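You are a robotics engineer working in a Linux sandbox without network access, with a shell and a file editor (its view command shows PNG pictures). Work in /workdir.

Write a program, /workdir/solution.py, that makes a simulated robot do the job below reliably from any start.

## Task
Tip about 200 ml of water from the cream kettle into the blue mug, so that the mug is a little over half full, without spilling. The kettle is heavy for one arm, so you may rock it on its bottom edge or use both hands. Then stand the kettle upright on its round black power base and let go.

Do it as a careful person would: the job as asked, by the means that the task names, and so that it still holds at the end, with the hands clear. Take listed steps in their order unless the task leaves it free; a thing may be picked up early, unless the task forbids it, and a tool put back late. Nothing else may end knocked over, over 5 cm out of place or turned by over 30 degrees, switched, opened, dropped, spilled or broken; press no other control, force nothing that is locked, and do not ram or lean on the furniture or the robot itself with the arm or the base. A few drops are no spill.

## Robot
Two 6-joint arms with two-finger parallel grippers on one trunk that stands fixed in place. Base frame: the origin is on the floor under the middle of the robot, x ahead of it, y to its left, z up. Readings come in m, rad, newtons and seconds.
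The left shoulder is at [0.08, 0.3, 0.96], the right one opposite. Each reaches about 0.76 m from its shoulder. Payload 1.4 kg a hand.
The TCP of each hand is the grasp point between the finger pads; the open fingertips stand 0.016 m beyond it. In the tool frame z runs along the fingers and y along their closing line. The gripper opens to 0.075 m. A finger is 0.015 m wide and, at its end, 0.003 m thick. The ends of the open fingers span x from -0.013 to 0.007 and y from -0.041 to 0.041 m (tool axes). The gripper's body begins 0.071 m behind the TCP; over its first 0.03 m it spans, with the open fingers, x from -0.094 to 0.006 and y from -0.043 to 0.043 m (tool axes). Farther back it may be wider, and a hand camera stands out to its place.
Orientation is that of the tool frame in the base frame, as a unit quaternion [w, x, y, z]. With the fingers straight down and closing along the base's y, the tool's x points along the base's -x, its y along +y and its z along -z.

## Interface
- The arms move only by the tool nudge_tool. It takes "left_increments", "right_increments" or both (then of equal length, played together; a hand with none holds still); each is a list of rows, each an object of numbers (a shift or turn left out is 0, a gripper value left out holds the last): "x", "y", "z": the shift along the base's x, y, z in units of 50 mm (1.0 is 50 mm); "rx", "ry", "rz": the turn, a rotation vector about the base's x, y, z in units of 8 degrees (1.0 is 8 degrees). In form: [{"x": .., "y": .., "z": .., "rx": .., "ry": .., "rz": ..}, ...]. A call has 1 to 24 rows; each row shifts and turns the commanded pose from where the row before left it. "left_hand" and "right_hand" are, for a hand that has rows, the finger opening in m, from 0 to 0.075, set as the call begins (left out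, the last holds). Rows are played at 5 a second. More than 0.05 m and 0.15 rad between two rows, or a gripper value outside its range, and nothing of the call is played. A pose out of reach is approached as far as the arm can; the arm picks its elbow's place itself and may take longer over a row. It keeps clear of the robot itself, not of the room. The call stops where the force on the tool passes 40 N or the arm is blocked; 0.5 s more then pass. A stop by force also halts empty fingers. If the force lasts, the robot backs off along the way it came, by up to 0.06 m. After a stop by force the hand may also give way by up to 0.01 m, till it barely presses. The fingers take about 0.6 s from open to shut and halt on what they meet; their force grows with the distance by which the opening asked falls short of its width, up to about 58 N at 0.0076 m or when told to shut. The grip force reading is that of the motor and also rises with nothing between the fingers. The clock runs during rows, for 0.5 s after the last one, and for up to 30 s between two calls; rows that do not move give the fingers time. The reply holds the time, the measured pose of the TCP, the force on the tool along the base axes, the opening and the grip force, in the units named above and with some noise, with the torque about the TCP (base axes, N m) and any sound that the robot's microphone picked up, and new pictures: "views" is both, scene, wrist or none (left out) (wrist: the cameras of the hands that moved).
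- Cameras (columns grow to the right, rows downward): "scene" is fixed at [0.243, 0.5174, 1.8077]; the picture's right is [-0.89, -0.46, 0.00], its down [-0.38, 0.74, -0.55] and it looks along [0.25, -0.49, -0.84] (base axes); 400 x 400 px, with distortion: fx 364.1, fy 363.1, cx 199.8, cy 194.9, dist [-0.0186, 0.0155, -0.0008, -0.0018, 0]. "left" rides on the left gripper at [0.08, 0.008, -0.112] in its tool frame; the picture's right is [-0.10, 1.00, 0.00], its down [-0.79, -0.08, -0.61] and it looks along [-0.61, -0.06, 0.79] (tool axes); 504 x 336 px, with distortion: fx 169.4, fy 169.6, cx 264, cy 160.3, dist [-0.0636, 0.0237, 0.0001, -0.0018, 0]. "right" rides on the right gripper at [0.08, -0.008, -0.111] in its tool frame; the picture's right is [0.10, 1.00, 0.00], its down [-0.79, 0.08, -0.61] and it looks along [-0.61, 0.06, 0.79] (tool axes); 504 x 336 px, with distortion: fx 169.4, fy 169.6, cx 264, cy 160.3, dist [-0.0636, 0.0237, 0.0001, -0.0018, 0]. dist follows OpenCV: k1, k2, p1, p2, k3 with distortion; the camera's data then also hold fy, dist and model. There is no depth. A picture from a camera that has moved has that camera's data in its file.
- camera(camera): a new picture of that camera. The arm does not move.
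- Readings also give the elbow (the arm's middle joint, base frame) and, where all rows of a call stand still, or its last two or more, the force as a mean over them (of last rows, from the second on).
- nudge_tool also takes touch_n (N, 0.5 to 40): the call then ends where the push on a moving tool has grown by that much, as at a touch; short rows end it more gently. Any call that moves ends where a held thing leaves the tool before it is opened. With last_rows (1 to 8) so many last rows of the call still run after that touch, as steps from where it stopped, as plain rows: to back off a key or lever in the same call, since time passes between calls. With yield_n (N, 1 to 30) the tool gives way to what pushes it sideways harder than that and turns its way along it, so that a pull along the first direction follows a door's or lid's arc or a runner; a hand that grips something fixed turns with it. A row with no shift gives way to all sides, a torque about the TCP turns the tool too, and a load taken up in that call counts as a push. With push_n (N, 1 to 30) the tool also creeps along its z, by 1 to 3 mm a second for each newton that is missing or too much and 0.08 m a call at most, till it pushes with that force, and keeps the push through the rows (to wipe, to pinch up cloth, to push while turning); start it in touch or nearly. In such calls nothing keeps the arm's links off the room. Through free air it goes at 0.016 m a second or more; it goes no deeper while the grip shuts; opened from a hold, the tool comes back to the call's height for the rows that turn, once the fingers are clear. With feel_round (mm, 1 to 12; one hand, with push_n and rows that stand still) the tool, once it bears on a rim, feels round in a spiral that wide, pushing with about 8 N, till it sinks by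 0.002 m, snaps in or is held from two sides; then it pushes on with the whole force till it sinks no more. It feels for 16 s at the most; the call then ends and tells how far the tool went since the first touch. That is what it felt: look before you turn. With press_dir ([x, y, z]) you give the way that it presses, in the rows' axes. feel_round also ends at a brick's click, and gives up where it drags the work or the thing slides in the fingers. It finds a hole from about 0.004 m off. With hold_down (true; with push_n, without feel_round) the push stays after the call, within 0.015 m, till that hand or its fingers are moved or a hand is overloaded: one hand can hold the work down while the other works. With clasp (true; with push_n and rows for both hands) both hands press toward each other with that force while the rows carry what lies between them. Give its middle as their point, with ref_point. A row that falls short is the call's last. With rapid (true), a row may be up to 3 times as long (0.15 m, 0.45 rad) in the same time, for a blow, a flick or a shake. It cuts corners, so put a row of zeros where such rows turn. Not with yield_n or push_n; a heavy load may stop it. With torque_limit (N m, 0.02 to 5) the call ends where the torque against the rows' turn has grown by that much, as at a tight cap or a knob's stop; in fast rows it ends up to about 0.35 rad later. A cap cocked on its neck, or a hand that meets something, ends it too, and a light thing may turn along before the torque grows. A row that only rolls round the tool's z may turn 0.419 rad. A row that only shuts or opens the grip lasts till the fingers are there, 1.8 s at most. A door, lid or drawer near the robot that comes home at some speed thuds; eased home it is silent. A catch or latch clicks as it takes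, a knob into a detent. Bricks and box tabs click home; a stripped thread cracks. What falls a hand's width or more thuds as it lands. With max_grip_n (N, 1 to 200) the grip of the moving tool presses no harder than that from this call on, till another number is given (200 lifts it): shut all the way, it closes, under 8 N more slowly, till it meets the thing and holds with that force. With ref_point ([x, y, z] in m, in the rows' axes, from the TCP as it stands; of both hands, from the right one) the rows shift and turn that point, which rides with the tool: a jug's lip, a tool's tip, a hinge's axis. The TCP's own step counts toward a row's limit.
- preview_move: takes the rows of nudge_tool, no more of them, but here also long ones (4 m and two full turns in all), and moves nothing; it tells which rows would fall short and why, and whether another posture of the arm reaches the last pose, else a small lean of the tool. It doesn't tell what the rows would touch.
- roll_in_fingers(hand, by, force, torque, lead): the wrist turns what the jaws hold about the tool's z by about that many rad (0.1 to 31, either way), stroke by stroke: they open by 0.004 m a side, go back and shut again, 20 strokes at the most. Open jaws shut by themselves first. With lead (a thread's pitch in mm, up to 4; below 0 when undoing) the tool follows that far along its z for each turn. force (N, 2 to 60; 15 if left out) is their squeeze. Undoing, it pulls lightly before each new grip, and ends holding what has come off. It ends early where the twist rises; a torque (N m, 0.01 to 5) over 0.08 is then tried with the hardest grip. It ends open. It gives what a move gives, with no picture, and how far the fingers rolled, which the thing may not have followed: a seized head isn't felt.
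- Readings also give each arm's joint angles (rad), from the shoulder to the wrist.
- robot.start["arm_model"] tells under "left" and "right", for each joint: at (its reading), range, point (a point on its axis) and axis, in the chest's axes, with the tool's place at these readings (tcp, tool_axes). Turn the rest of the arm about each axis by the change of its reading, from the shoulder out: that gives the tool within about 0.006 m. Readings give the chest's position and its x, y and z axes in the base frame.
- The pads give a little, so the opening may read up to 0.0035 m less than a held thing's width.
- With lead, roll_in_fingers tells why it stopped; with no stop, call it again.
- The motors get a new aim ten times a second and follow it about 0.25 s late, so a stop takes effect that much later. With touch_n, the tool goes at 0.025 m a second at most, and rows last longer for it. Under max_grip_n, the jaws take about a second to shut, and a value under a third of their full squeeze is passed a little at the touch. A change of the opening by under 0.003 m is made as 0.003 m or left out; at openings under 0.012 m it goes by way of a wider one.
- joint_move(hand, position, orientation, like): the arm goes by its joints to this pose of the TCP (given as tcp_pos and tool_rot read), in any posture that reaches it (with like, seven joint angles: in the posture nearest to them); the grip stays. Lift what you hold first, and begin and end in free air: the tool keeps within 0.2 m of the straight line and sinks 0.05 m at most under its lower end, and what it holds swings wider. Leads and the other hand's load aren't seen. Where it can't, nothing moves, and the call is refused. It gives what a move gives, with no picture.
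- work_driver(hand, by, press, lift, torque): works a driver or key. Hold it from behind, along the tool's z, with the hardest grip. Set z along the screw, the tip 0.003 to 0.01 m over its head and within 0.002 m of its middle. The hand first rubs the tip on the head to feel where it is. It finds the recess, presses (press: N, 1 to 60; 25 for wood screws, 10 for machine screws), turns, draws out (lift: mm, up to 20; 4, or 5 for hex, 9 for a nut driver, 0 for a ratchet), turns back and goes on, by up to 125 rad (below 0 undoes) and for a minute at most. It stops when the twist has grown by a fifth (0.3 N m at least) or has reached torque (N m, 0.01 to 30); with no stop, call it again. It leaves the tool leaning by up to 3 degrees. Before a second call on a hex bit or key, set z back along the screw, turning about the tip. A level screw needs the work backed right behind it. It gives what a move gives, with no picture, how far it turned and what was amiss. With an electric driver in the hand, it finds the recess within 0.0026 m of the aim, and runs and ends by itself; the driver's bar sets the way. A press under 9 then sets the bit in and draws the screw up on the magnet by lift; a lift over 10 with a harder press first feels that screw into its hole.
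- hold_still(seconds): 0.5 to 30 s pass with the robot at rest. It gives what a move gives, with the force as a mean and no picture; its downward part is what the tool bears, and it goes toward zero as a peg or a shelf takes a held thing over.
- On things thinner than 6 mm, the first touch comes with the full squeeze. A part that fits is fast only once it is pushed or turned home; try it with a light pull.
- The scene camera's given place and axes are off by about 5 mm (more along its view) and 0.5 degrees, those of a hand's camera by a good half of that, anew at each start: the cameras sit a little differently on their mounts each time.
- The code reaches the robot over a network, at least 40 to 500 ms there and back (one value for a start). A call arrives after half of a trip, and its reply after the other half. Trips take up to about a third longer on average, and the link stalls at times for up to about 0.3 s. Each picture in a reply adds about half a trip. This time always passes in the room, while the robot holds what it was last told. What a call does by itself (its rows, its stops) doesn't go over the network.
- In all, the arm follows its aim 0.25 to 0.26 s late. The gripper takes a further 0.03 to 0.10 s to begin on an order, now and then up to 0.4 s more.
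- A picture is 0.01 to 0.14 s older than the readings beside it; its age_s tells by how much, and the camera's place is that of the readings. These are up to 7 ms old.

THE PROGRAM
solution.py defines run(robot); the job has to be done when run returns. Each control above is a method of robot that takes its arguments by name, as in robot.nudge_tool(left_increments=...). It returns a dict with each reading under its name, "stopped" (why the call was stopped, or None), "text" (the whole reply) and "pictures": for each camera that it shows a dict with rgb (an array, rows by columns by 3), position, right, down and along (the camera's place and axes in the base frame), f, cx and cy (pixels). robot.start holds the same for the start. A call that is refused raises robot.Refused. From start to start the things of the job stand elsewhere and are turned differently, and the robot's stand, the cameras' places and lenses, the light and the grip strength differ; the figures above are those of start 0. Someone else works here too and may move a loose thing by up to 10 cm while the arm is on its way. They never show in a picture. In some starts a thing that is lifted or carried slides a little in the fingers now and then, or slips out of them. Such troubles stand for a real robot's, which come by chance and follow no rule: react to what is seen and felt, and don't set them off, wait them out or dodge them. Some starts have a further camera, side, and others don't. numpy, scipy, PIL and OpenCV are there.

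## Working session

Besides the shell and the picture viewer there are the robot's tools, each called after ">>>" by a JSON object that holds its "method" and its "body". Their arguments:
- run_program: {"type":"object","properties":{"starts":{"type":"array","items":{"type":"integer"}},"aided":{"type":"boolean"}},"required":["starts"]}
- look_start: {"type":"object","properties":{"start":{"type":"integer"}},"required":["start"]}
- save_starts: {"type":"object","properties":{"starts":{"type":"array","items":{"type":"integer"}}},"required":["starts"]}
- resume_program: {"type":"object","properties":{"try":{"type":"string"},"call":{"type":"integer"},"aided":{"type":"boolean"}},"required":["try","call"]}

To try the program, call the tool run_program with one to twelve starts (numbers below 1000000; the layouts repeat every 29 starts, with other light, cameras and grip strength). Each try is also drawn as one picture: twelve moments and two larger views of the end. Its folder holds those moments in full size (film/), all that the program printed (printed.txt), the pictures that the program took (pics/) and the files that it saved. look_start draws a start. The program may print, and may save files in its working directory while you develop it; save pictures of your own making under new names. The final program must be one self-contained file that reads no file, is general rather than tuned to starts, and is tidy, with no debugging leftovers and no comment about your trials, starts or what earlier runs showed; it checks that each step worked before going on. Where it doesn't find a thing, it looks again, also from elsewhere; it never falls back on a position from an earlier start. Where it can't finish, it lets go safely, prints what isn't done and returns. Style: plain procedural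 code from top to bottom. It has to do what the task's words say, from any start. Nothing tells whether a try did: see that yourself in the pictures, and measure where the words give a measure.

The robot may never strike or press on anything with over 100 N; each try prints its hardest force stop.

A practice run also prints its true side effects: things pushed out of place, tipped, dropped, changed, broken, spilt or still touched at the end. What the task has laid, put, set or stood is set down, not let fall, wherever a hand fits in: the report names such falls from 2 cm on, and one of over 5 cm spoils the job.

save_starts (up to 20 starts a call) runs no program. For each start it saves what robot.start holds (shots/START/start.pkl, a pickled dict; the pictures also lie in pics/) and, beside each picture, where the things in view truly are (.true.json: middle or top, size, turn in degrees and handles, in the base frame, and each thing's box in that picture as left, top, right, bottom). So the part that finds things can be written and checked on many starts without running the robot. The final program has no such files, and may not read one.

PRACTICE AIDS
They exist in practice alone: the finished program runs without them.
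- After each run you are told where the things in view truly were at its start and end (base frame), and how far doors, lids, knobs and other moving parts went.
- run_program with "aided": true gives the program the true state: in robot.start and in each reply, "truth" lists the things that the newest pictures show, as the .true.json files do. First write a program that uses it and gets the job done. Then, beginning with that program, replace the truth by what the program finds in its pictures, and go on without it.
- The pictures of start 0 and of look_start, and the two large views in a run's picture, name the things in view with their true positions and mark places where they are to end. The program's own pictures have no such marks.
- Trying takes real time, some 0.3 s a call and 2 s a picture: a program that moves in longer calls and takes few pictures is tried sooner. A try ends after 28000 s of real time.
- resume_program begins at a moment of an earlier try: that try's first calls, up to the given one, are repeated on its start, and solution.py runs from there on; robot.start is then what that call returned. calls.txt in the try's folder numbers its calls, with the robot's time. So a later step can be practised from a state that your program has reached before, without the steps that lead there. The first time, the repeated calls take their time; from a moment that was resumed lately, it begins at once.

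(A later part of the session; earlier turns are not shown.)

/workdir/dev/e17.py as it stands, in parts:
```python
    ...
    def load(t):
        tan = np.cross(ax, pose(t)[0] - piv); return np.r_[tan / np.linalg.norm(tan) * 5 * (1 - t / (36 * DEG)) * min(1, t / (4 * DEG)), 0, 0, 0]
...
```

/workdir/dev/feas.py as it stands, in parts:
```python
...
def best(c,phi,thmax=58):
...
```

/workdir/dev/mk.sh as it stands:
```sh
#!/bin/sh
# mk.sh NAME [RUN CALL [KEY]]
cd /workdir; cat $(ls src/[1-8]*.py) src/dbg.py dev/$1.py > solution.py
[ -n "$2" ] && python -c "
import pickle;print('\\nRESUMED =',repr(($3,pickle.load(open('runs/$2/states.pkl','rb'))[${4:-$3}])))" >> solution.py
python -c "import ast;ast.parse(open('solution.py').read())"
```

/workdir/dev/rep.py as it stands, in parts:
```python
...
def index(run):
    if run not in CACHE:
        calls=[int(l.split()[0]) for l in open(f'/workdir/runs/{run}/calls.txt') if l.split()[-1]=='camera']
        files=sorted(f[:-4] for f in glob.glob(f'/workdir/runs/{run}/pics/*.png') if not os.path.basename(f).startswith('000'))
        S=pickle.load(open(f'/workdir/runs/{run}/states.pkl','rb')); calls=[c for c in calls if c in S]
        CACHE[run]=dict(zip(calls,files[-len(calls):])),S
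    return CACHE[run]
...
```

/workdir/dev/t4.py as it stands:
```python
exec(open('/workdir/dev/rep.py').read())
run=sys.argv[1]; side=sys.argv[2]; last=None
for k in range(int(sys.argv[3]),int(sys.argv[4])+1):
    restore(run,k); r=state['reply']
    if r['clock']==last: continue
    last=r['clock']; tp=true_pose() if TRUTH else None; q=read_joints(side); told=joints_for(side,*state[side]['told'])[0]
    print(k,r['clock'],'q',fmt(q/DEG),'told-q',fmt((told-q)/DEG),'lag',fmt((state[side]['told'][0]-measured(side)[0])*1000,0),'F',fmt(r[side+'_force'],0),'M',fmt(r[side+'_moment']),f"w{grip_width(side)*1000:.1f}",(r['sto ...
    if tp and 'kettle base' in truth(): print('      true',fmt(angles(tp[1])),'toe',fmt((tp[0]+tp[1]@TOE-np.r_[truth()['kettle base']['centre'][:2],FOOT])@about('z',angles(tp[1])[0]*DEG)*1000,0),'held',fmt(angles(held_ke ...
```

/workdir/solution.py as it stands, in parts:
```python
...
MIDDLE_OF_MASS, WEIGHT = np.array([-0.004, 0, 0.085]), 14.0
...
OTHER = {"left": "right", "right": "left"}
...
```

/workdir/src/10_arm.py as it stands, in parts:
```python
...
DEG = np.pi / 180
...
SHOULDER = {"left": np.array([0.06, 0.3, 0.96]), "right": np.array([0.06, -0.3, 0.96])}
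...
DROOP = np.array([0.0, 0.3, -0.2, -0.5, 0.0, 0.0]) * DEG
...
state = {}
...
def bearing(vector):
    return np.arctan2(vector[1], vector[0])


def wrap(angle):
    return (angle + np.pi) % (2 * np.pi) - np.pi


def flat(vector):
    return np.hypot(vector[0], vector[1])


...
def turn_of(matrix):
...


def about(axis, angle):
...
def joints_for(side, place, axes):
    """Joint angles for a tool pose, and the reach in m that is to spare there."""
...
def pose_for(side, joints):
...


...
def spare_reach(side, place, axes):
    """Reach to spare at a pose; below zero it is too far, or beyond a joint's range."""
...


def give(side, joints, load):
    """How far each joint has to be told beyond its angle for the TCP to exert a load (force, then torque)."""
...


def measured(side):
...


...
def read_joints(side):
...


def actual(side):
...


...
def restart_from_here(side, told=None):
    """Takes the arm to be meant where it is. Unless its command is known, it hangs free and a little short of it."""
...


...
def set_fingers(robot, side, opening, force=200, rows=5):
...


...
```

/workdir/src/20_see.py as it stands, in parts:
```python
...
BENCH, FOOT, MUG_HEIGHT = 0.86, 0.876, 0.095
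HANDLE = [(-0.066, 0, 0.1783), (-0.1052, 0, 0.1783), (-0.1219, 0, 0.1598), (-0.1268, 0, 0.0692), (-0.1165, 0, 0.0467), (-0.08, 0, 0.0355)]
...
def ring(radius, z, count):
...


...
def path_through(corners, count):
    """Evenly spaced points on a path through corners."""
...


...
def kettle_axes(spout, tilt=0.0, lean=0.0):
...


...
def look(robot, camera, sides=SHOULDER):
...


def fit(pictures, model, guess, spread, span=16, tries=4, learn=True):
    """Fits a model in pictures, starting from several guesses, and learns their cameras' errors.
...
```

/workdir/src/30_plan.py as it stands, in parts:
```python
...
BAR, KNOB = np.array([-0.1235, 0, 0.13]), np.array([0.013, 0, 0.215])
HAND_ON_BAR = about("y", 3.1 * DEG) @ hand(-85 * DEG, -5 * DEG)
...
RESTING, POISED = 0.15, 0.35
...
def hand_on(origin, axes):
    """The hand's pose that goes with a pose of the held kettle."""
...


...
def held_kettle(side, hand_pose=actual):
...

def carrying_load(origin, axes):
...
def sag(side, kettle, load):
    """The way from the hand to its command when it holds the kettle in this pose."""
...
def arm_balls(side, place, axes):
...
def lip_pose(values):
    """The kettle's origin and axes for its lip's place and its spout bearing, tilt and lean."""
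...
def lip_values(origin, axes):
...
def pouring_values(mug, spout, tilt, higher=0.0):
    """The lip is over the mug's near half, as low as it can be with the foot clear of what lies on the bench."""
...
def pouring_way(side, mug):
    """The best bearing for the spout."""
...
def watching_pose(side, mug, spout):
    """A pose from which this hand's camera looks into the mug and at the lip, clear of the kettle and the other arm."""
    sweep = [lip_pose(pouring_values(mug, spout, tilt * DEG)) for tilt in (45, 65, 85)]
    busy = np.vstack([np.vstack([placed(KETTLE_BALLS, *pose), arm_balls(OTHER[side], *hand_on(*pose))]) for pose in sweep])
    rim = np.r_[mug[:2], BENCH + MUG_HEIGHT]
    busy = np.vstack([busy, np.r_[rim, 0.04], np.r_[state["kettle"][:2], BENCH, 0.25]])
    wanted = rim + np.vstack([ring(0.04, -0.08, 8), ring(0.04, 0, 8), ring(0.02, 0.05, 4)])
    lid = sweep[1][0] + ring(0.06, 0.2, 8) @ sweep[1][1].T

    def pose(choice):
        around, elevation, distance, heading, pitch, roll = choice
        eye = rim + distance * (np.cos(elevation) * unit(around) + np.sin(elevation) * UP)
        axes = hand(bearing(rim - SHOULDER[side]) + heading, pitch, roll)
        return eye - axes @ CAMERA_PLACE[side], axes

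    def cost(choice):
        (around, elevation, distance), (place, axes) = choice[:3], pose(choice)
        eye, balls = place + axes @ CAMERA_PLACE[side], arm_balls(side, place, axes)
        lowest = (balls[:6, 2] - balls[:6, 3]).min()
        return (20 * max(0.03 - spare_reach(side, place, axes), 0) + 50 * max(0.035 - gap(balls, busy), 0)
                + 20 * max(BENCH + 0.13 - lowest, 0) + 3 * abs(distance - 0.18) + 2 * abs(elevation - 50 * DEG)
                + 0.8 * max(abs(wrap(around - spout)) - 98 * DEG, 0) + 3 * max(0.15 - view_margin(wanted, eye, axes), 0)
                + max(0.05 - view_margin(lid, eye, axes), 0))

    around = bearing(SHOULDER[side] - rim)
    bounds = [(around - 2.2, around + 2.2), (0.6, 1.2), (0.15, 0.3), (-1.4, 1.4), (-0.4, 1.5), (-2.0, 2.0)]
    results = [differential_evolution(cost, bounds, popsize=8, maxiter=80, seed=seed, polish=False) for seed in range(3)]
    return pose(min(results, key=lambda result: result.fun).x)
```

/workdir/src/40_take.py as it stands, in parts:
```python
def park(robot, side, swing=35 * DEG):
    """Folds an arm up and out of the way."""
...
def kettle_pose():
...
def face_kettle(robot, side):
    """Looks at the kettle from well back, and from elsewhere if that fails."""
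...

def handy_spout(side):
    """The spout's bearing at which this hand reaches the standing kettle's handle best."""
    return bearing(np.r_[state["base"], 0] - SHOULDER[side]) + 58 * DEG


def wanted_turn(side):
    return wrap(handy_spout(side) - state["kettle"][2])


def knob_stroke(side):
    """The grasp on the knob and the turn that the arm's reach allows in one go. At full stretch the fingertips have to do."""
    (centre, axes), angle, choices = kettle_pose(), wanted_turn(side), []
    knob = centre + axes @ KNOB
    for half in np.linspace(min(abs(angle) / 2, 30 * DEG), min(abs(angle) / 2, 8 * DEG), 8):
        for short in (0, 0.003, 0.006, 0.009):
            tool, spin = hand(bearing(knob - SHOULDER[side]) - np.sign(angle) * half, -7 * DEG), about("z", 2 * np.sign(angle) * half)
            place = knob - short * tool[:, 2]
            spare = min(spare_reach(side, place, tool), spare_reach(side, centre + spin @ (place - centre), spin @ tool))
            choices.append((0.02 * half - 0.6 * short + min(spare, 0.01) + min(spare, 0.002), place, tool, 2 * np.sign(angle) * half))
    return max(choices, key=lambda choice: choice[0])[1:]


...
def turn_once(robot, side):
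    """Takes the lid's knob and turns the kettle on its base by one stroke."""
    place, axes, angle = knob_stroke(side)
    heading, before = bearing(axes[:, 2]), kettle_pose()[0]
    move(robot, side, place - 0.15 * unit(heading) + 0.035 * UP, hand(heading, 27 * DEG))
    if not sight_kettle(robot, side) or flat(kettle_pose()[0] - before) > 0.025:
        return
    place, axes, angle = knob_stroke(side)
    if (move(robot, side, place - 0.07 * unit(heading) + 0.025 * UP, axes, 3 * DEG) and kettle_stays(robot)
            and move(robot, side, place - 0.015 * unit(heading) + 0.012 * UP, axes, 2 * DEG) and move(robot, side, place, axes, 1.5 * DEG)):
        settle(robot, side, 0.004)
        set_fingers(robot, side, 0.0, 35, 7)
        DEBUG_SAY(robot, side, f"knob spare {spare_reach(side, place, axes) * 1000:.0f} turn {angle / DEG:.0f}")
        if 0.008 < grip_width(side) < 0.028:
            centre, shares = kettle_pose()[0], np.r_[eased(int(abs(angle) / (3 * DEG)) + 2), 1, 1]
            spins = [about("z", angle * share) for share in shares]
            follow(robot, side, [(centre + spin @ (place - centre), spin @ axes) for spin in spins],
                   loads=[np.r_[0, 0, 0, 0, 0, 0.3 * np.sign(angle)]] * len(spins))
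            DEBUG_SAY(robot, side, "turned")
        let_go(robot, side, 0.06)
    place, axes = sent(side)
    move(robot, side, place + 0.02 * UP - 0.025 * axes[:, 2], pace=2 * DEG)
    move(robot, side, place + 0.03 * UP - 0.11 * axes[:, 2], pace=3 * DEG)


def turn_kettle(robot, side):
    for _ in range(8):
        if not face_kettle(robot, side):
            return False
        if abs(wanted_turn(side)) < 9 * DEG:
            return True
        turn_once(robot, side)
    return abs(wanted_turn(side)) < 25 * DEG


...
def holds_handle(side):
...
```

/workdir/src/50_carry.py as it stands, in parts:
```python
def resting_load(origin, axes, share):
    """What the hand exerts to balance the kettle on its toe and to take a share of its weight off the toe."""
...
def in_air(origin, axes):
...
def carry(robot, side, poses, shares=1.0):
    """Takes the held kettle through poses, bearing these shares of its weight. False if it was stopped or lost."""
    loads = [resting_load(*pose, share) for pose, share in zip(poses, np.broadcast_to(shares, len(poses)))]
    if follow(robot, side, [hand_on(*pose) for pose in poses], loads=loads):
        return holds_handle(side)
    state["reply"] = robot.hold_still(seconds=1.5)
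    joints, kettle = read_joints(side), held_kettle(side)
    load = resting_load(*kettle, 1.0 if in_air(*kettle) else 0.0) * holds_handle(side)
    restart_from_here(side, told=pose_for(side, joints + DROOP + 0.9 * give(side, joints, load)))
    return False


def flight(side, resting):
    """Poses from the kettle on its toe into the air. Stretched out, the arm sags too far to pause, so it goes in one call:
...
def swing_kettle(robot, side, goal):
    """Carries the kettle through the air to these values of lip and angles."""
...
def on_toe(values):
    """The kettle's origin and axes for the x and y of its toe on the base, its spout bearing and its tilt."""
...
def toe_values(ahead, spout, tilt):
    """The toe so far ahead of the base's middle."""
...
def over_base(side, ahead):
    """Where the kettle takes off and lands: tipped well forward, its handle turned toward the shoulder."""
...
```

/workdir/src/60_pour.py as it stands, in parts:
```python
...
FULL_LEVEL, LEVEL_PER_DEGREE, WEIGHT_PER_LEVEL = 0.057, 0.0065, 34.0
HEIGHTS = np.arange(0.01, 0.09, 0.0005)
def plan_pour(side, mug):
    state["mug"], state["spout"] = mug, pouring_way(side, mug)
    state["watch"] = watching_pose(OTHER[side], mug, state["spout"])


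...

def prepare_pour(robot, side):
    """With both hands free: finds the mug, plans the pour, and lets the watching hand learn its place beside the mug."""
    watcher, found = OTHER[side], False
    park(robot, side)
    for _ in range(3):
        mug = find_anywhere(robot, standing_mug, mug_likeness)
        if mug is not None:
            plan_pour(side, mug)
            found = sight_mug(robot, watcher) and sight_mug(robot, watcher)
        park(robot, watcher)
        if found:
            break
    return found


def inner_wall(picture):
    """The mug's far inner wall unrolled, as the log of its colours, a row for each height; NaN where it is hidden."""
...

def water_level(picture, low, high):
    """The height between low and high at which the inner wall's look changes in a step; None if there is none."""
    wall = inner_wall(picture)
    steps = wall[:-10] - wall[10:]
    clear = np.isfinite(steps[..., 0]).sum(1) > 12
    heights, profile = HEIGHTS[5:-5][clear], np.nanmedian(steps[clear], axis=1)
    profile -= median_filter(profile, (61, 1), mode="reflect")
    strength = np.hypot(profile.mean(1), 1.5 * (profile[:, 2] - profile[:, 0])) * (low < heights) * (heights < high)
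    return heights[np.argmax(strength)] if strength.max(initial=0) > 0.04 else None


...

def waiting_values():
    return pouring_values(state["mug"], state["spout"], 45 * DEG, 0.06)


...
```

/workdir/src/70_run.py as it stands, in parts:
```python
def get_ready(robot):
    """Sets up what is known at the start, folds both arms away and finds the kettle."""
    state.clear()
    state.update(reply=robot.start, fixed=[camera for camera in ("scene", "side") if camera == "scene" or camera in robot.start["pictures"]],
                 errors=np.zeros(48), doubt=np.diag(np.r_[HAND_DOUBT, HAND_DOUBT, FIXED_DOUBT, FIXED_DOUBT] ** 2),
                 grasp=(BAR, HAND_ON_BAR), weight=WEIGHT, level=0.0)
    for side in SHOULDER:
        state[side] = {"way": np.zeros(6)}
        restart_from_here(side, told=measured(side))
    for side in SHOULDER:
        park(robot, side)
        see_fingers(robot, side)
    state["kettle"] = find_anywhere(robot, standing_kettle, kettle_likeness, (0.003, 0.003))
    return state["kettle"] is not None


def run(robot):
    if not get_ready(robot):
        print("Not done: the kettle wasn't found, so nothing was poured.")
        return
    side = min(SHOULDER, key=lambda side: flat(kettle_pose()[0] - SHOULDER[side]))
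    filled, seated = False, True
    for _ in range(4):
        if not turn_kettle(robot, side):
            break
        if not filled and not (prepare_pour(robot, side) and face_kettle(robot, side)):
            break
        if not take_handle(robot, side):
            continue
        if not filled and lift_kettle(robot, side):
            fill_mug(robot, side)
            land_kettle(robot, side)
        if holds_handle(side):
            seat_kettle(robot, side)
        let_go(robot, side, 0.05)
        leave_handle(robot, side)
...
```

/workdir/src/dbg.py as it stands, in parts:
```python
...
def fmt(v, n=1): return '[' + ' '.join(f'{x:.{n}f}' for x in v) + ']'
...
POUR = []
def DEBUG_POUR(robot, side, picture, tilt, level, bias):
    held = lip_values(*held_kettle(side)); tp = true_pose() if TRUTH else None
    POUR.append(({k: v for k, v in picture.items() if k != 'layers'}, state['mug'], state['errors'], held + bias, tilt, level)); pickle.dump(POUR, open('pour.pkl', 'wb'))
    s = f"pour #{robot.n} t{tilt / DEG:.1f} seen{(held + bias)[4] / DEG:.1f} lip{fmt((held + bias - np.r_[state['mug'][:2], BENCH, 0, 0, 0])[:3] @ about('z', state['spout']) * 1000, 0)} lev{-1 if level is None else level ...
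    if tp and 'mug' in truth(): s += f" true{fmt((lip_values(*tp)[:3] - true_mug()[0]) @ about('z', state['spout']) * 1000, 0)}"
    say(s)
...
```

```bash
cd /workdir && cat > dev/t10.py <<'E'
exec(open('/workdir/dev/rep.py').read())
rows=[]
for d in sorted(glob.glob('/workdir/runs/0[3-9]*/states.pkl')):
    run=d.split('/')[-2]
    try: S=pickle.load(open(d,'rb'))
    except Exception: continue
    prev={}
    for k in sorted(S):
        try: state.update(pickle.loads(S[k]))
        except Exception: continue
        r=state['reply']
        for side in ('left','right'):
            if side+'_tcp_pos' not in r or 'told' not in state.get(side,{}): continue
            p,R=measured(side); tp,tR=state[side]['told']; lag=tp-p; ang=turn_of(tR@R.T); a=prev.get(side)
            dq=joints_for(side,tp,tR)[0]-read_joints(side)
            if a and a[0]!=r['clock'] and np.linalg.norm(tp-a[3])>1e-6 and np.linalg.norm(lag)>0.060 and (not r['stopped'] or 'blocked' in r['stopped']):
                g=np.linalg.norm(lag-a[1])
                rows.append((bool(r['stopped']),g,f"{run[:3]}_{run[9:]} {k} lag{np.linalg.norm(a[1])*1000:.0f}>{np.linalg.norm(lag)*1000:.0f} g{g*1000:.0f} ang{np.linalg.norm(a[2])/DEG:.0f}>{np.linalg.norm(ang)/DEG:.1f} cmd{np.linalg.norm(tp-a[3])*1000:.0f} mv{np.linalg.norm(p-a[4])*1000:.0f} dt{r['clock']-a[0]:.1f} dq{fmt(dq/DEG,0)} sp{joints_for(side,tp,tR)[1]*1000:.0f} F{np.linalg.norm(r[side+'_force']):.0f} z{p[2]:.2f} {(r['stopped'] or '')[11:18]}"))
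            prev[side]=(r['clock'],lag,ang,tp,p)
rows.sort(key=lambda x:(x[0],-x[1]))
ok=[r for r in rows if not r[0]]; print(len(ok)); seen=set()
for r in ok[:40]:
    key=r[2].split(' lag')[1][:22]
    if key not in seen: print(r[2])
    seen.add(key)
print()
for r in rows:
    if r[0]: print(r[2])
E
python dev/t10.py; grep -h "blocked" runs/059_start2/printed.txt | head -3; python - <<'E'
import pickle
S=pickle.load(open('/workdir/runs/059_start2/states.pkl','rb'))
for k in sorted(S):
    r=pickle.loads(S[k])['reply']
    if r.get('stopped') and 'blocked' in r['stopped']: print(r['text'][:900]); break
E
```

```text
102
030_3 50 lag114>213 g325 ang147>44.2 cmd363 mv39 dt1.9 dq[3 18 -4 2 38 -1] sp166 F2 z1.06 
030_9 44 lag40>219 g253 ang4>93.9 cmd255 mv8 dt3.5 dq[-3 13 0 -171 -5 -231] sp1 F23 z0.88 
030_3 52 lag211>357 g152 ang43>78.4 cmd153 mv3 dt1.2 dq[2 38 -20 1 70 -23] sp116 F1 z1.05 
035_6 30 lag203>118 g152 ang23>24.4 cmd161 mv21 dt1.2 dq[1 -4 -10 -12 0 -2] sp63 F20 z1.20 
055_10 87 lag1>142 g143 ang0>28.2 cmd560 mv446 dt7.8 dq[12 11 -8 -5 8 -15] sp29 F14 z1.11 
030_1 22 lag7>102 g96 ang3>14.5 cmd19 mv84 dt4.6 dq[-0 6 -2 10 3 -1] sp1 F20 z1.18 
030_3 42 lag9>87 g95 ang1>34.6 cmd435 mv368 dt5.7 dq[-10 5 0 -0 32 -0] sp1 F3 z0.86 
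046_10 77 lag7>76 g84 ang2>12.1 cmd106 mv29 dt3.3 dq[1 -2 -2 -7 2 1] sp35 F7 z1.03 
047_10 77 lag7>76 g83 ang2>11.9 cmd106 mv29 dt3.0 dq[1 -2 -3 -7 1 1] sp35 F12 z1.03 
048_10 77 lag7>76 g83 ang2>11.7 cmd109 mv32 dt3.1 dq[1 -2 -3 -7 1 0] sp33 F11 z1.03 
054_10 77 lag7>71 g79 ang2>11.1 cmd106 mv33 dt3.0 dq[1 -2 -2 -7 1 0] sp33 F11 z1.03 
056_10 90 lag8>70 g78 ang2>11.1 cmd108 mv36 dt2.6 dq[1 -2 -3 -6 1 1] sp32 F13 z1.04 
053_10 77 lag7>70 g77 ang2>11.0 cmd108 mv37 dt3.1 dq[1 -2 -2 -6 1 0] sp31 F12 z1.04 
055_10 77 lag7>70 g77 ang2>10.7 cmd108 mv37 dt3.1 dq[1 -2 -3 -6 1 0] sp31 F13 z1.04 
044_10 77 lag7>68 g75 ang2>10.6 cmd122 mv52 dt3.4 dq[1 -1 -3 -6 1 0] sp23 F13 z1.05 
045_10 77 lag7>68 g75 ang2>10.5 cmd122 mv53 dt3.5 dq[1 -1 -3 -6 1 0] sp23 F12 z1.05 
059_10 90 lag6>66 g71 ang2>10.2 cmd106 mv39 dt2.8 dq[1 -1 -3 -6 1 -0] sp35 F12 z1.04 
059_2 88 lag5>68 g71 ang2>11.6 cmd102 mv36 dt2.9 dq[1 -1 -3 -7 1 1] sp51 F12 z1.07 
030_1 7 lag6>73 g70 ang1>10.4 cmd88 mv93 dt2.1 dq[-0 4 0 7 0 0] sp1 F9 z1.18 
056_2 89 lag4>67 g70 ang2>11.2 cmd101 mv37 dt2.6 dq[1 -1 -3 -6 2 1] sp53 F13 z1.07 
059_2 190 lag5>66 g69 ang2>11.8 cmd101 mv36 dt2.9 dq[1 -1 -3 -6 2 1] sp40 F12 z1.07 
059_10 163 lag1>67 g68 ang1>12.1 cmd539 mv496 dt5.6 dq[-5 -6 3 6 -7 -10] sp125 F2 z1.13 
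059_10 76 lag2>69 g68 ang1>12.0 cmd538 mv495 dt7.2 dq[-5 -7 4 6 -7 -9] sp124 F4 z1.13 
059_2 146 lag0>67 g67 ang0>11.8 cmd76 mv14 dt5.6 dq[2 1 -6 -5 3 1] sp47 F18 z1.07 
059_0 68 lag5>62 g66 ang2>10.0 cmd102 mv40 dt3.1 dq[1 -1 -3 -6 2 -0] sp63 F11 z1.04 
039_1 94 lag18>82 g64 ang2>12.2 cmd11 mv69 dt1.8 dq[-0 6 -5 11 -2 1] sp3 F13 z1.20 
059_10 180 lag6>66 g64 ang1>9.6 cmd543 mv508 dt5.4 dq[6 -5 -0 12 3 1] sp125 F4 z1.12 
059_17 53 lag4>61 g63 ang2>9.6 cmd99 mv41 dt2.5 dq[1 -1 -2 -6 2 -1] sp32 F13 z1.04 
033_6 27 lag32>81 g60 ang3>23.2 cmd424 mv376 dt5.3 dq[0 -8 -5 -2 3 10] sp193 F14 z1.22 
030_1 14 lag38>93 g56 ang8>13.9 cmd31 mv49 dt2.3 dq[0 5 1 8 -1 0] sp8 F13 z1.17 
039_1 72 lag44>99 g56 ang6>14.0 cmd13 mv44 dt1.1 dq[0 7 -4 11 0 1] sp1 F12 z1.22 
030_1 17 lag33>83 g51 ang6>13.4 cmd21 mv48 dt5.3 dq[0 4 -0 9 3 -0] sp5 F7 z1.16 
036_6 27 lag38>68 g45 ang3>16.5 cmd584 mv546 dt5.7 dq[2 -1 -8 -5 -3 3] sp233 F11 z1.23 
034_6 44 lag59>99 g43 ang22>22.6 cmd25 mv18 dt1.1 dq[-0 -6 -11 5 4 10] sp173 F10 z1.22 
055_10 81 lag53>84 g39 ang8>23.1 cmd362 mv324 dt5.3 dq[0 -5 -4 -12 0 2] sp58 F10 z1.31 
056_10 94 lag53>81 g38 ang8>22.6 cmd363 mv326 dt5.2 dq[0 -5 -4 -11 0 3] sp58 F13 z1.31 
030_9 46 lag218>238 g32 ang94>92.8 cmd35 mv9 dt5.6 dq[-5 14 -6 -167 -12 -231] sp1 F23 z0.87 
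030_1 19 lag43>73 g31 ang7>11.2 cmd23 mv33 dt2.8 dq[1 4 1 7 -0 -1] sp6 F14 z1.15 
059_2 191 lag66>71 g30 ang12>11.4 cmd120 mv97 dt5.1 dq[-0 -4 -2 -7 -0 -1] sp79 F11 z1.09 
059_0 71 lag69>85 g29 ang11>23.0 cmd347 mv323 dt5.5 dq[0 -4 -5 -13 -0 2] sp63 F16 z1.32 

046_10 78 lag76>545 g517 ang12>45.7 cmd521 mv5 dt8.8 dq[11 -88 52 20 -48 -37] sp171 F12 z1.03 row 6 (
048_10 78 lag76>506 g470 ang12>37.7 cmd476 mv7 dt2.9 dq[9 -77 43 12 -39 -31] sp143 F12 z1.03 row 10 
054_10 81 lag62>482 g437 ang8>43.2 cmd449 mv18 dt2.5 dq[16 -42 -8 24 -55 -10] sp25 F16 z1.08 row 9 (
030_3 45 lag89>324 g407 ang10>152.6 cmd411 mv6 dt4.7 dq[-3 16 0 -171 1 -233] sp1 F2 z0.87 row 14 
030_9 49 lag241>68 g293 ang95>39.3 cmd314 mv21 dt1.9 dq[6 19 12 -66 -33 -14] sp103 F6 z0.85 row 6 (
032_6 27 lag32>211 g187 ang3>49.2 cmd363 mv265 dt5.5 dq[0 -11 -10 -21 1 9] sp170 F11 z1.10 row 20 
031_6 28 lag0>173 g173 ang0>35.4 cmd368 mv282 dt3.4 dq[0 -9 -6 -22 -1 -3] sp164 F11 z1.13 row 10 
056_2 93 lag52>156 g106 ang6>40.2 cmd308 mv210 dt5.8 dq[0 -9 -7 -23 -2 1] sp76 F12 z1.22 row 22 
035_6 31 lag118>213 g97 ang24>46.1 cmd6 mv95 dt1.6 dq[0 -10 -12 -24 -0 1] sp74 F11 z1.11 row 2 (
059_2 144 lag6>75 g78 ang3>13.1 cmd101 mv26 dt3.3 dq[2 -1 -3 -8 3 1] sp48 F2 z1.06 row 8 (
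059_2 89 lag68>76 g32 ang12>10.9 cmd121 mv99 dt5.5 dq[-0 -4 -2 -7 -1 -3] sp88 F2 z1.09 row 22 
059_2 277 lag48>70 g23 ang8>9.7 cmd20 mv12 dt4.0 dq[0 -3 -2 -5 3 -3] sp59 F2 z1.07 row 14 
059_2 98 lag57>77 g21 ang10>12.8 cmd21 mv15 dt4.0 dq[2 -1 -5 -6 4 -0] sp59 F1 z1.07 row 14 
052_10 76 lag76>81 g7 ang12>15.1 cmd4 mv6 dt2.8 dq[1 -1 -3 -12 2 -1] sp34 F15 z1.03 row 11 
The left arm was stopped: stopped in row 22 (left hand): the arm was blocked; the commanded pose is now the measured
The left arm was stopped: stopped in row 14 (left hand): the arm was blocked; the commanded pose is now the measured
The left arm was stopped: stopped in row 8 (left hand): the arm was blocked; the commanded pose is now the measured 
clock: 199.2
left_tcp_pos: [0.6002, 0.0349, 1.09]
left_tool_rot: [0.557, 0.268, 0.629, -0.472]
left_force: [-0.6, 0.6, -1.8]
left_moment: [0.07, -0.24, 0.32]
left_grip_width: 0.0248
left_gripper_force: 53.6
left_joint angles: [0.225, 0.607, 0.0, 1.459, -0.6, 0.693, 0.38]
left_elbow: [0.226, 0.2621, 1.177]
right_tcp_pos: [0.2873, -0.4563, 1.1275]
right_tool_rot: [0.346, 0.277, 0.89, -0.106]
right_force: [0.2, 0.1, -0.3]
right_moment: [0.02, -0.03, -0.01]
right_grip_width: 0.0
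right_gripper_force: 41.3
right_joint angles: [-0.604, -0.354, 0.0, 1.639, 1.117, 1.569, 0.002]
right_elbow: [0.0012, -0.2589, 1.208]
left joints allow a turn about the tool's z of: [2.443, -1.571]
chest position: [-0.0002, 0.0002, 0.96]
chest axes: [[1.0, 0.0, 0.0], [0.0, 1.0, 0.0], [0.0, 0.0, 1.0]]
stops so far: 1
stopped in row 22 (left hand): the arm was blocked; the commanded pose is now the measured one
```

```bash
cd /workdir && python - <<'E'
p='src/30_plan.py'; s=open(p).read()
s=s.replace("""    sweep = [lip_pose(pouring_values(mug, spout, tilt * DEG)) for tilt in (45, 65, 85)]
""","""    sweep = [lip_pose(pouring_values(mug, spout, tilt * DEG, higher)) for tilt, higher in ((45, 0.06), (65, 0), (85, 0), (50, 0))]
""")
open(p,'w').write(s)
E
cat > dev/fl.py <<'E'
exec(open('/workdir/dev/rep.py').read())
state['weight']=14;state['grasp']=(BAR,HAND_ON_BAR)
def kettle_points(o,K):
    P=np.vstack([ring(0.0815,0,24),ring(0.07,0.1,24),ring(0.06,0.2,24),path_through(HANDLE,20)+[-0.01,0,0]])
    return o+P@K.T
def box_gap(P,lo,hi): return np.linalg.norm(np.maximum(np.maximum(lo-P,P-hi),0),axis=1).min()
for name,side,b,yaw in (('A1','left',(0.772,0.161),135),('A2','left',(0.772,0.091),135),('B1','left',(0.76,0.118),90),('B2','left',(0.76,0.018),90),('B3','left',(0.81,0.118),90),('B5','left',(0.76,-0.032),90),('B5','right',(0.76,-0.032),90)):
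    state['base']=np.array(b); X=about('z',(yaw-90)*DEG)
    out=[]
    sp=handy_spout(side); st=(np.r_[b,FOOT],kettle_axes(sp))
    print(name,side,f"spout{sp/DEG:.0f} spare{spare_reach(side,*hand_on(*st))*1000:.0f}",end=' ')
    rocked=on_toe(toe_values(0.08,sp,9*DEG)); print(f"rock lag{np.linalg.norm(sag(side,rocked,resting_load(*rocked,RESTING)))*1000:.0f} sp{spare_reach(side,*hand_on(*rocked))*1000:.0f}",end=' ')
    for ahead in (-0.05,0):
        F=flight(side,over_base(side,ahead))
        L=[np.linalg.norm(sag(side,k,carrying_load(*k)))*1000 for k in F]
        G=[box_gap((kettle_points(*k)-np.r_[b,0])@X,np.array([-0.16,-0.303,0.86]),np.array([-0.005,-0.193,1.07]))*1000 for k in F]
        H=[box_gap((arm_balls(side,*hand_on(*k))[:6,:3]-np.r_[b,0])@X,np.array([-0.16,-0.303,0.86]),np.array([-0.005,-0.193,1.07]))*1000-50 for k in F]
        print(f"| lag{L[0]:.0f}/{max(L):.0f}/{L[-1]:.0f} met{min(G):.0f}@{np.argmin(G)} hand{min(H):.0f}",end=' ')
    print()
E
python dev/fl.py; python dev/t4.py 059_start17 right 52 58 | cut -c1-200
```

```text
A1 left spout47 spare94 rock lag68 sp74 | lag147/147/77 met152@0 hand212 | lag152/152/77 met134@0 hand193 
A2 left spout42 spare77 rock lag69 sp57 | lag151/151/77 met156@0 hand227 | lag156/156/74 met134@0 hand205 
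B1 left spout43 spare96 rock lag68 sp76 | lag147/147/77 met69@0 hand79 | lag151/151/77 met87@0 hand95 
B2 left spout36 spare65 rock lag70 sp45 | lag154/154/77 met84@0 hand103 | lag159/159/70 met95@0 hand112 
B3 left spout44 spare48 rock lag72 sp28 | lag159/159/77 met67@0 hand76 | lag164/164/64 met86@0 hand93 
B5 left spout33 spare45 rock lag72 sp25 | lag159/159/76 met91@0 hand114 | lag165/165/62 met100@0 hand120 
B5 right spout79 spare70 rock lag70 sp50 | lag153/153/77 met0@7 hand-13 | lag158/158/72 met20@10 hand28 
52 102.3 q [17.5 52.5 70.0 -37.6 -23.1 -5.3] told-q [-0.3 0.8 -0.7 -0.5 -0.2 1.9] lag [3 -2 -2] F [-5 -1 0] M [-0.5 -0.2 0.1] w23.3 
      true [80.1 -0.1 0.2] toe [76 -4 0] held [80.3 -0.0 0.0] base [0.76, -0.032]
53 104.8 q [20.7 55.7 56.3 -25.2 -25.9 -13.5] told-q [0.9 -1.4 -2.3 -6.0 1.5 -0.9] lag [-2 14 59] F [-10 -6 -6] M [0.0 -0.2 -0.0] w22.9 
      true [80.1 7.6 0.9] toe [84 -5 -2] held [81.0 7.3 0.4] base [0.761, -0.032]
54 109.8 q [25.2 40.1 76.6 -29.3 -51.9 -25.1] told-q [-0.3 -3.4 -2.3 -5.7 -0.7 -2.4] lag [-6 -8 68] F [7 3 -6] M [0.1 -0.0 0.1] w22.8 
      true [58.7 18.8 0.9] toe [-21 13 -2] held [59.0 18.3 0.5] base [0.761, -0.032]
56 115.0 q [32.4 -1.2 73.7 14.7 -72.6 -37.8] told-q [0.1 -3.6 -4.0 -11.4 1.3 -0.3] lag [-24 -14 62] F [5 2 -8] M [-0.2 0.6 -0.0] w22.7 
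      true [10.2 41.0 3.8] toe [-303 -157 207] held [45.1 30.2 -0.2] base [0.761, -0.032]
58 118.5 q [43.4 -20.4 107.7 1.5 -63.7 -45.2] told-q [0.0 -3.4 -3.5 -12.1 1.4 -2.4] lag [-15 -13 66] F [2 1 -9] M [-0.1 0.4 -0.1] w22.7 
      true [30.1 48.2 -2.0] toe [-386 17 126] held [65.1 39.4 -0.8] base [0.761, -0.032]
```

```bash
cd /workdir && python - <<'E'
def sub(p,a,b,n=1):
    s=open(p).read(); assert a in s,(p,a[:60]); open(p,'w').write(s.replace(a,b))
p='src/40_take.py'
sub(p,'''def handy_spout(side):
    """The spout's bearing at which this hand reaches the standing kettle's handle best."""
    return bearing(np.r_[state["base"], 0] - SHOULDER[side]) + 58 * DEG


def wanted_turn(side):
    return wrap(handy_spout(side) - state["kettle"][2])
''','''def handy_spout(side):
    """The spout's bearing at which this hand reaches the standing kettle's handle best."""
    return bearing(np.r_[state["base"], 0] - SHOULDER[side]) + 58 * DEG


def carrying_side():
    """The left hand if it reaches the handle well, as the kettle then stays on the open side of the arm."""
    return "left" if spare_reach("left", *hand_on(np.r_[state["base"], FOOT], kettle_axes(handy_spout("left")))) > 0.025 else "right"


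def wanted_turn():
    return wrap(handy_spout(state["carrier"]) - state["kettle"][2])
''')
sub(p,"kettle_pose(), wanted_turn(side), []","kettle_pose(), wanted_turn(), []")
sub(p,'''def turn_kettle(robot, side):
    for _ in range(8):
        if not face_kettle(robot, side):
            return False
        if abs(wanted_turn(side)) < 9 * DEG:
            return True
        turn_once(robot, side)
    return abs(wanted_turn(side)) < 25 * DEG
''','''def turn_kettle(robot):
    """With the nearer hand, turns the kettle till its handle suits the hand that is to carry it."""
    side = min(SHOULDER, key=lambda side: flat(kettle_pose()[0] - SHOULDER[side]))
    for strokes_left in range(8, -1, -1):
        seen = face_kettle(robot, side)
        if not seen or abs(wanted_turn()) < 9 * DEG or not strokes_left:
            break
        turn_once(robot, side)
    park(robot, side)
    return seen and abs(wanted_turn()) < 25 * DEG
''')
sub(p,"set_fingers(robot, side, 0.0, 35, 7)","set_fingers(robot, side, 0.0, 50, 7)")
p='src/50_carry.py'
sub(p,'''    """Takes the held kettle through poses, bearing these shares of its weight. False if it was stopped or lost."""''',
'''    """Takes the held kettle through poses, bearing these shares of its weight. False if it was lost or stopped on the way."""''')
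sub(p,'''    state["reply"] = robot.hold_still(seconds=1.5)
    joints, kettle = read_joints(side), held_kettle(side)
    load = resting_load(*kettle, 1.0 if in_air(*kettle) else 0.0) * holds_handle(side)
    restart_from_here(side, told=pose_for(side, joints + DROOP + 0.9 * give(side, joints, load)))
    return False
''','''    if not holds_handle(side):
        return False
    if not in_air(*held_kettle(side)):
        return "blocked" in state["reply"]["stopped"] and np.linalg.norm(actual(side)[0] - hand_on(*poses[-1])[0]) < 0.045
    state["reply"] = robot.hold_still(seconds=1.5)
    joints = read_joints(side)
    restart_from_here(side, told=pose_for(side, joints + DROOP + 0.9 * give(side, joints, carrying_load(*held_kettle(side)))))
    return False
''')
p='src/60_pour.py'
s=open(p).read()
a=s.index('def water_level'); b=s.index('def waiting_values')
s=s[:a]+'''def water_level(wall, low, high):
    """The height between low and high under which the wall has turned bluer, and lighter or darker, in a sharp step. None if it hasn't."""
    change = wall - state["dry_wall"]
    steps = change[:-10] - change[10:]
    steps -= median_filter(np.nan_to_num(steps), (51, 1, 1))
    strength = cv2.blur(np.nan_to_num(2.5 * (steps[..., 2] - steps[..., 0]) + np.abs(steps.mean(2))), (3, 3))
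    slants = np.round(np.linspace(-8, 8, 9)[:, None] * np.linspace(-1, 1, steps.shape[1])).astype(int)
    rows = np.clip(np.arange(len(steps))[:, None, None] + slants, 0, len(steps) - 1)
    lines = np.ma.array(strength, mask=np.isnan(steps[..., 0]))[rows, np.arange(steps.shape[1])]
    heights = HEIGHTS[5:-5]
    scores = (np.ma.median(lines, 2) * (lines.count(2) > 12)).filled(0).max(1) * (low < heights) * (heights < high)
    state["score"] = scores.max()
    return heights[np.argmax(scores)] if scores.max() > 0.085 else None


def read_level(picture, rise):
    """Finds the mug in the watching hand's picture and notes the water's level; where that doesn't show, it has risen as expected.

    False if the mug isn't there."""
    mug = fit([picture], standing_mug, state["mug"], [0.003, 0.003, 0.05], 4, 1, learn=False)
    if mug is None:
        return False
    state["mug"] = mug
    wall, expected = inner_wall(picture), state["level"] + rise
    level = None if state["dry_wall"] is None else water_level(wall, state["level"] - 0.008, max(expected, 0.025) + 0.018)
    state["level"], state["level_seen"] = expected if level is None else level, level is not None
    if state["dry_wall"] is None or (not state["level"] and state["steepest"] < 61 * DEG):
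        state["dry_wall"] = wall
    return True


def next_tilt(tilt):
    """The step in tilt: long while nothing can run out, shorter as the mug fills."""
    if tilt < max(58 * DEG, state["steepest"] - 8 * DEG):
        return 5 * DEG
    return 2 * DEG if not state["level"] else np.clip(0.6 * (FULL_LEVEL - state["level"]) / LEVEL_PER_DEGREE, 0.5, 1.3) * DEG


def pour(robot, side):
    """Tips the kettle step by step while the cameras show its lip over the mug, till the water is high enough."""
    watcher, tilt, higher, misses = OTHER[side], 50 * DEG, 0.025, 0
    offset, bias = np.zeros(6), np.zeros(6)
    for _ in range(45):
        wanted = pouring_values(state["mug"], state["spout"], tilt, higher)
        if tilt > (89 if state["level"] else 81) * DEG or not swing_kettle(robot, side, wanted + offset):
            break
        rise = LEVEL_PER_DEGREE * max(tilt - state["steepest"], 0) / DEG if state["level"] else 0.0
        picture, state["steepest"] = look(robot, watcher), max(state["steepest"], tilt)
        there = read_level(picture, rise)
        DEBUG_POUR(robot, side, picture, tilt, bias)
        if not there or state["level"] > FULL_LEVEL:
            break
        held = lip_values(*held_kettle(side))
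        pictures = [picture] + [look(robot, camera) for camera in state["fixed"][::-1]]
        seen = fit(pictures, tipped_kettle, held + bias, np.repeat([0.01, 3 * DEG], 3), 12, 3, learn=False)
        if seen is None:
            seen = fit(pictures[:1], tipped_kettle, held + bias, np.repeat([0.01, 3 * DEG], 3), 12, 8, learn=False)
        misses = misses + 1 if seen is None else 0
        if misses > 1:
            break
        if seen is not None:
            bias = seen - held
            miss, dry = wanted - seen, tilt < 62 * DEG
            if dry or np.linalg.norm(miss[:3]) > 0.006:
                offset += 0.6 * miss * [1, 1, 1, 0, dry, dry]
            higher, tilt = 0.0, tilt + next_tilt(tilt) * (flat(miss) < 0.01 or tilt < 55 * DEG)
    state["weight"] = WEIGHT - WEIGHT_PER_LEVEL * state["level"]
    swing_kettle(robot, side, pouring_values(state["mug"], state["spout"], min(tilt, 60 * DEG)) + offset)
    swing_kettle(robot, side, waiting_values())
    picture = look(robot, watcher)
    read_level(picture, 0.0)
    DEBUG_POUR(robot, side, picture, 0, bias)


'''+s[b:]
s=s.replace('''    state["mug"], state["spout"] = mug, pouring_way(side, mug)
''','''    state["mug"], state["spout"], state["dry_wall"] = mug, pouring_way(side, mug), None
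''')
s=s.replace('''    if mug is not None:
        plan_pour(side, mug)
    return mug is not None
''','''    if mug is not None and flat(mug - state["mug"]) > 0.015:
        plan_pour(side, mug)
    return mug is not None
''')
s=s.replace('''            pour(robot, side)
            swing_kettle(robot, side, waiting_values())
''','''            pour(robot, side)
''')
s=s.replace('''    watcher, found = OTHER[side], False
    park(robot, side)
''','''    watcher, found = OTHER[side], False
''')
open(p,'w').write(s)
p='src/70_run.py'
sub(p,"weight=WEIGHT, level=0.0)","weight=WEIGHT, level=0.0, level_seen=False, steepest=0.0)")
sub(p,'''    side = min(SHOULDER, key=lambda side: flat(kettle_pose()[0] - SHOULDER[side]))
''','''    state["base"] = state["kettle"][:2]
    side = state["carrier"] = carrying_side()
''')
sub(p,"turn_kettle(robot, side)","turn_kettle(robot)")
sub(p,'''        if not filled and not (prepare_pour(robot, side) and face_kettle(robot, side)):
            break
''','''        if not (filled or prepare_pour(robot, side)) or not face_kettle(robot, side):
            break
''')
p='src/dbg.py'
sub(p,"def DEBUG_POUR(robot, side, picture, tilt, level, bias):\n","def DEBUG_POUR(robot, side, picture, tilt, bias):\n    level = state['level'] if state['level_seen'] else None\n")
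sub(p,"else level * 1000:.1f} w","else level * 1000:.1f}:{state.get('score', 0):.2f} w")
E
cat dev/e0.py; sh dev/mk.sh e0 && echo ok
```

```text
ok
```

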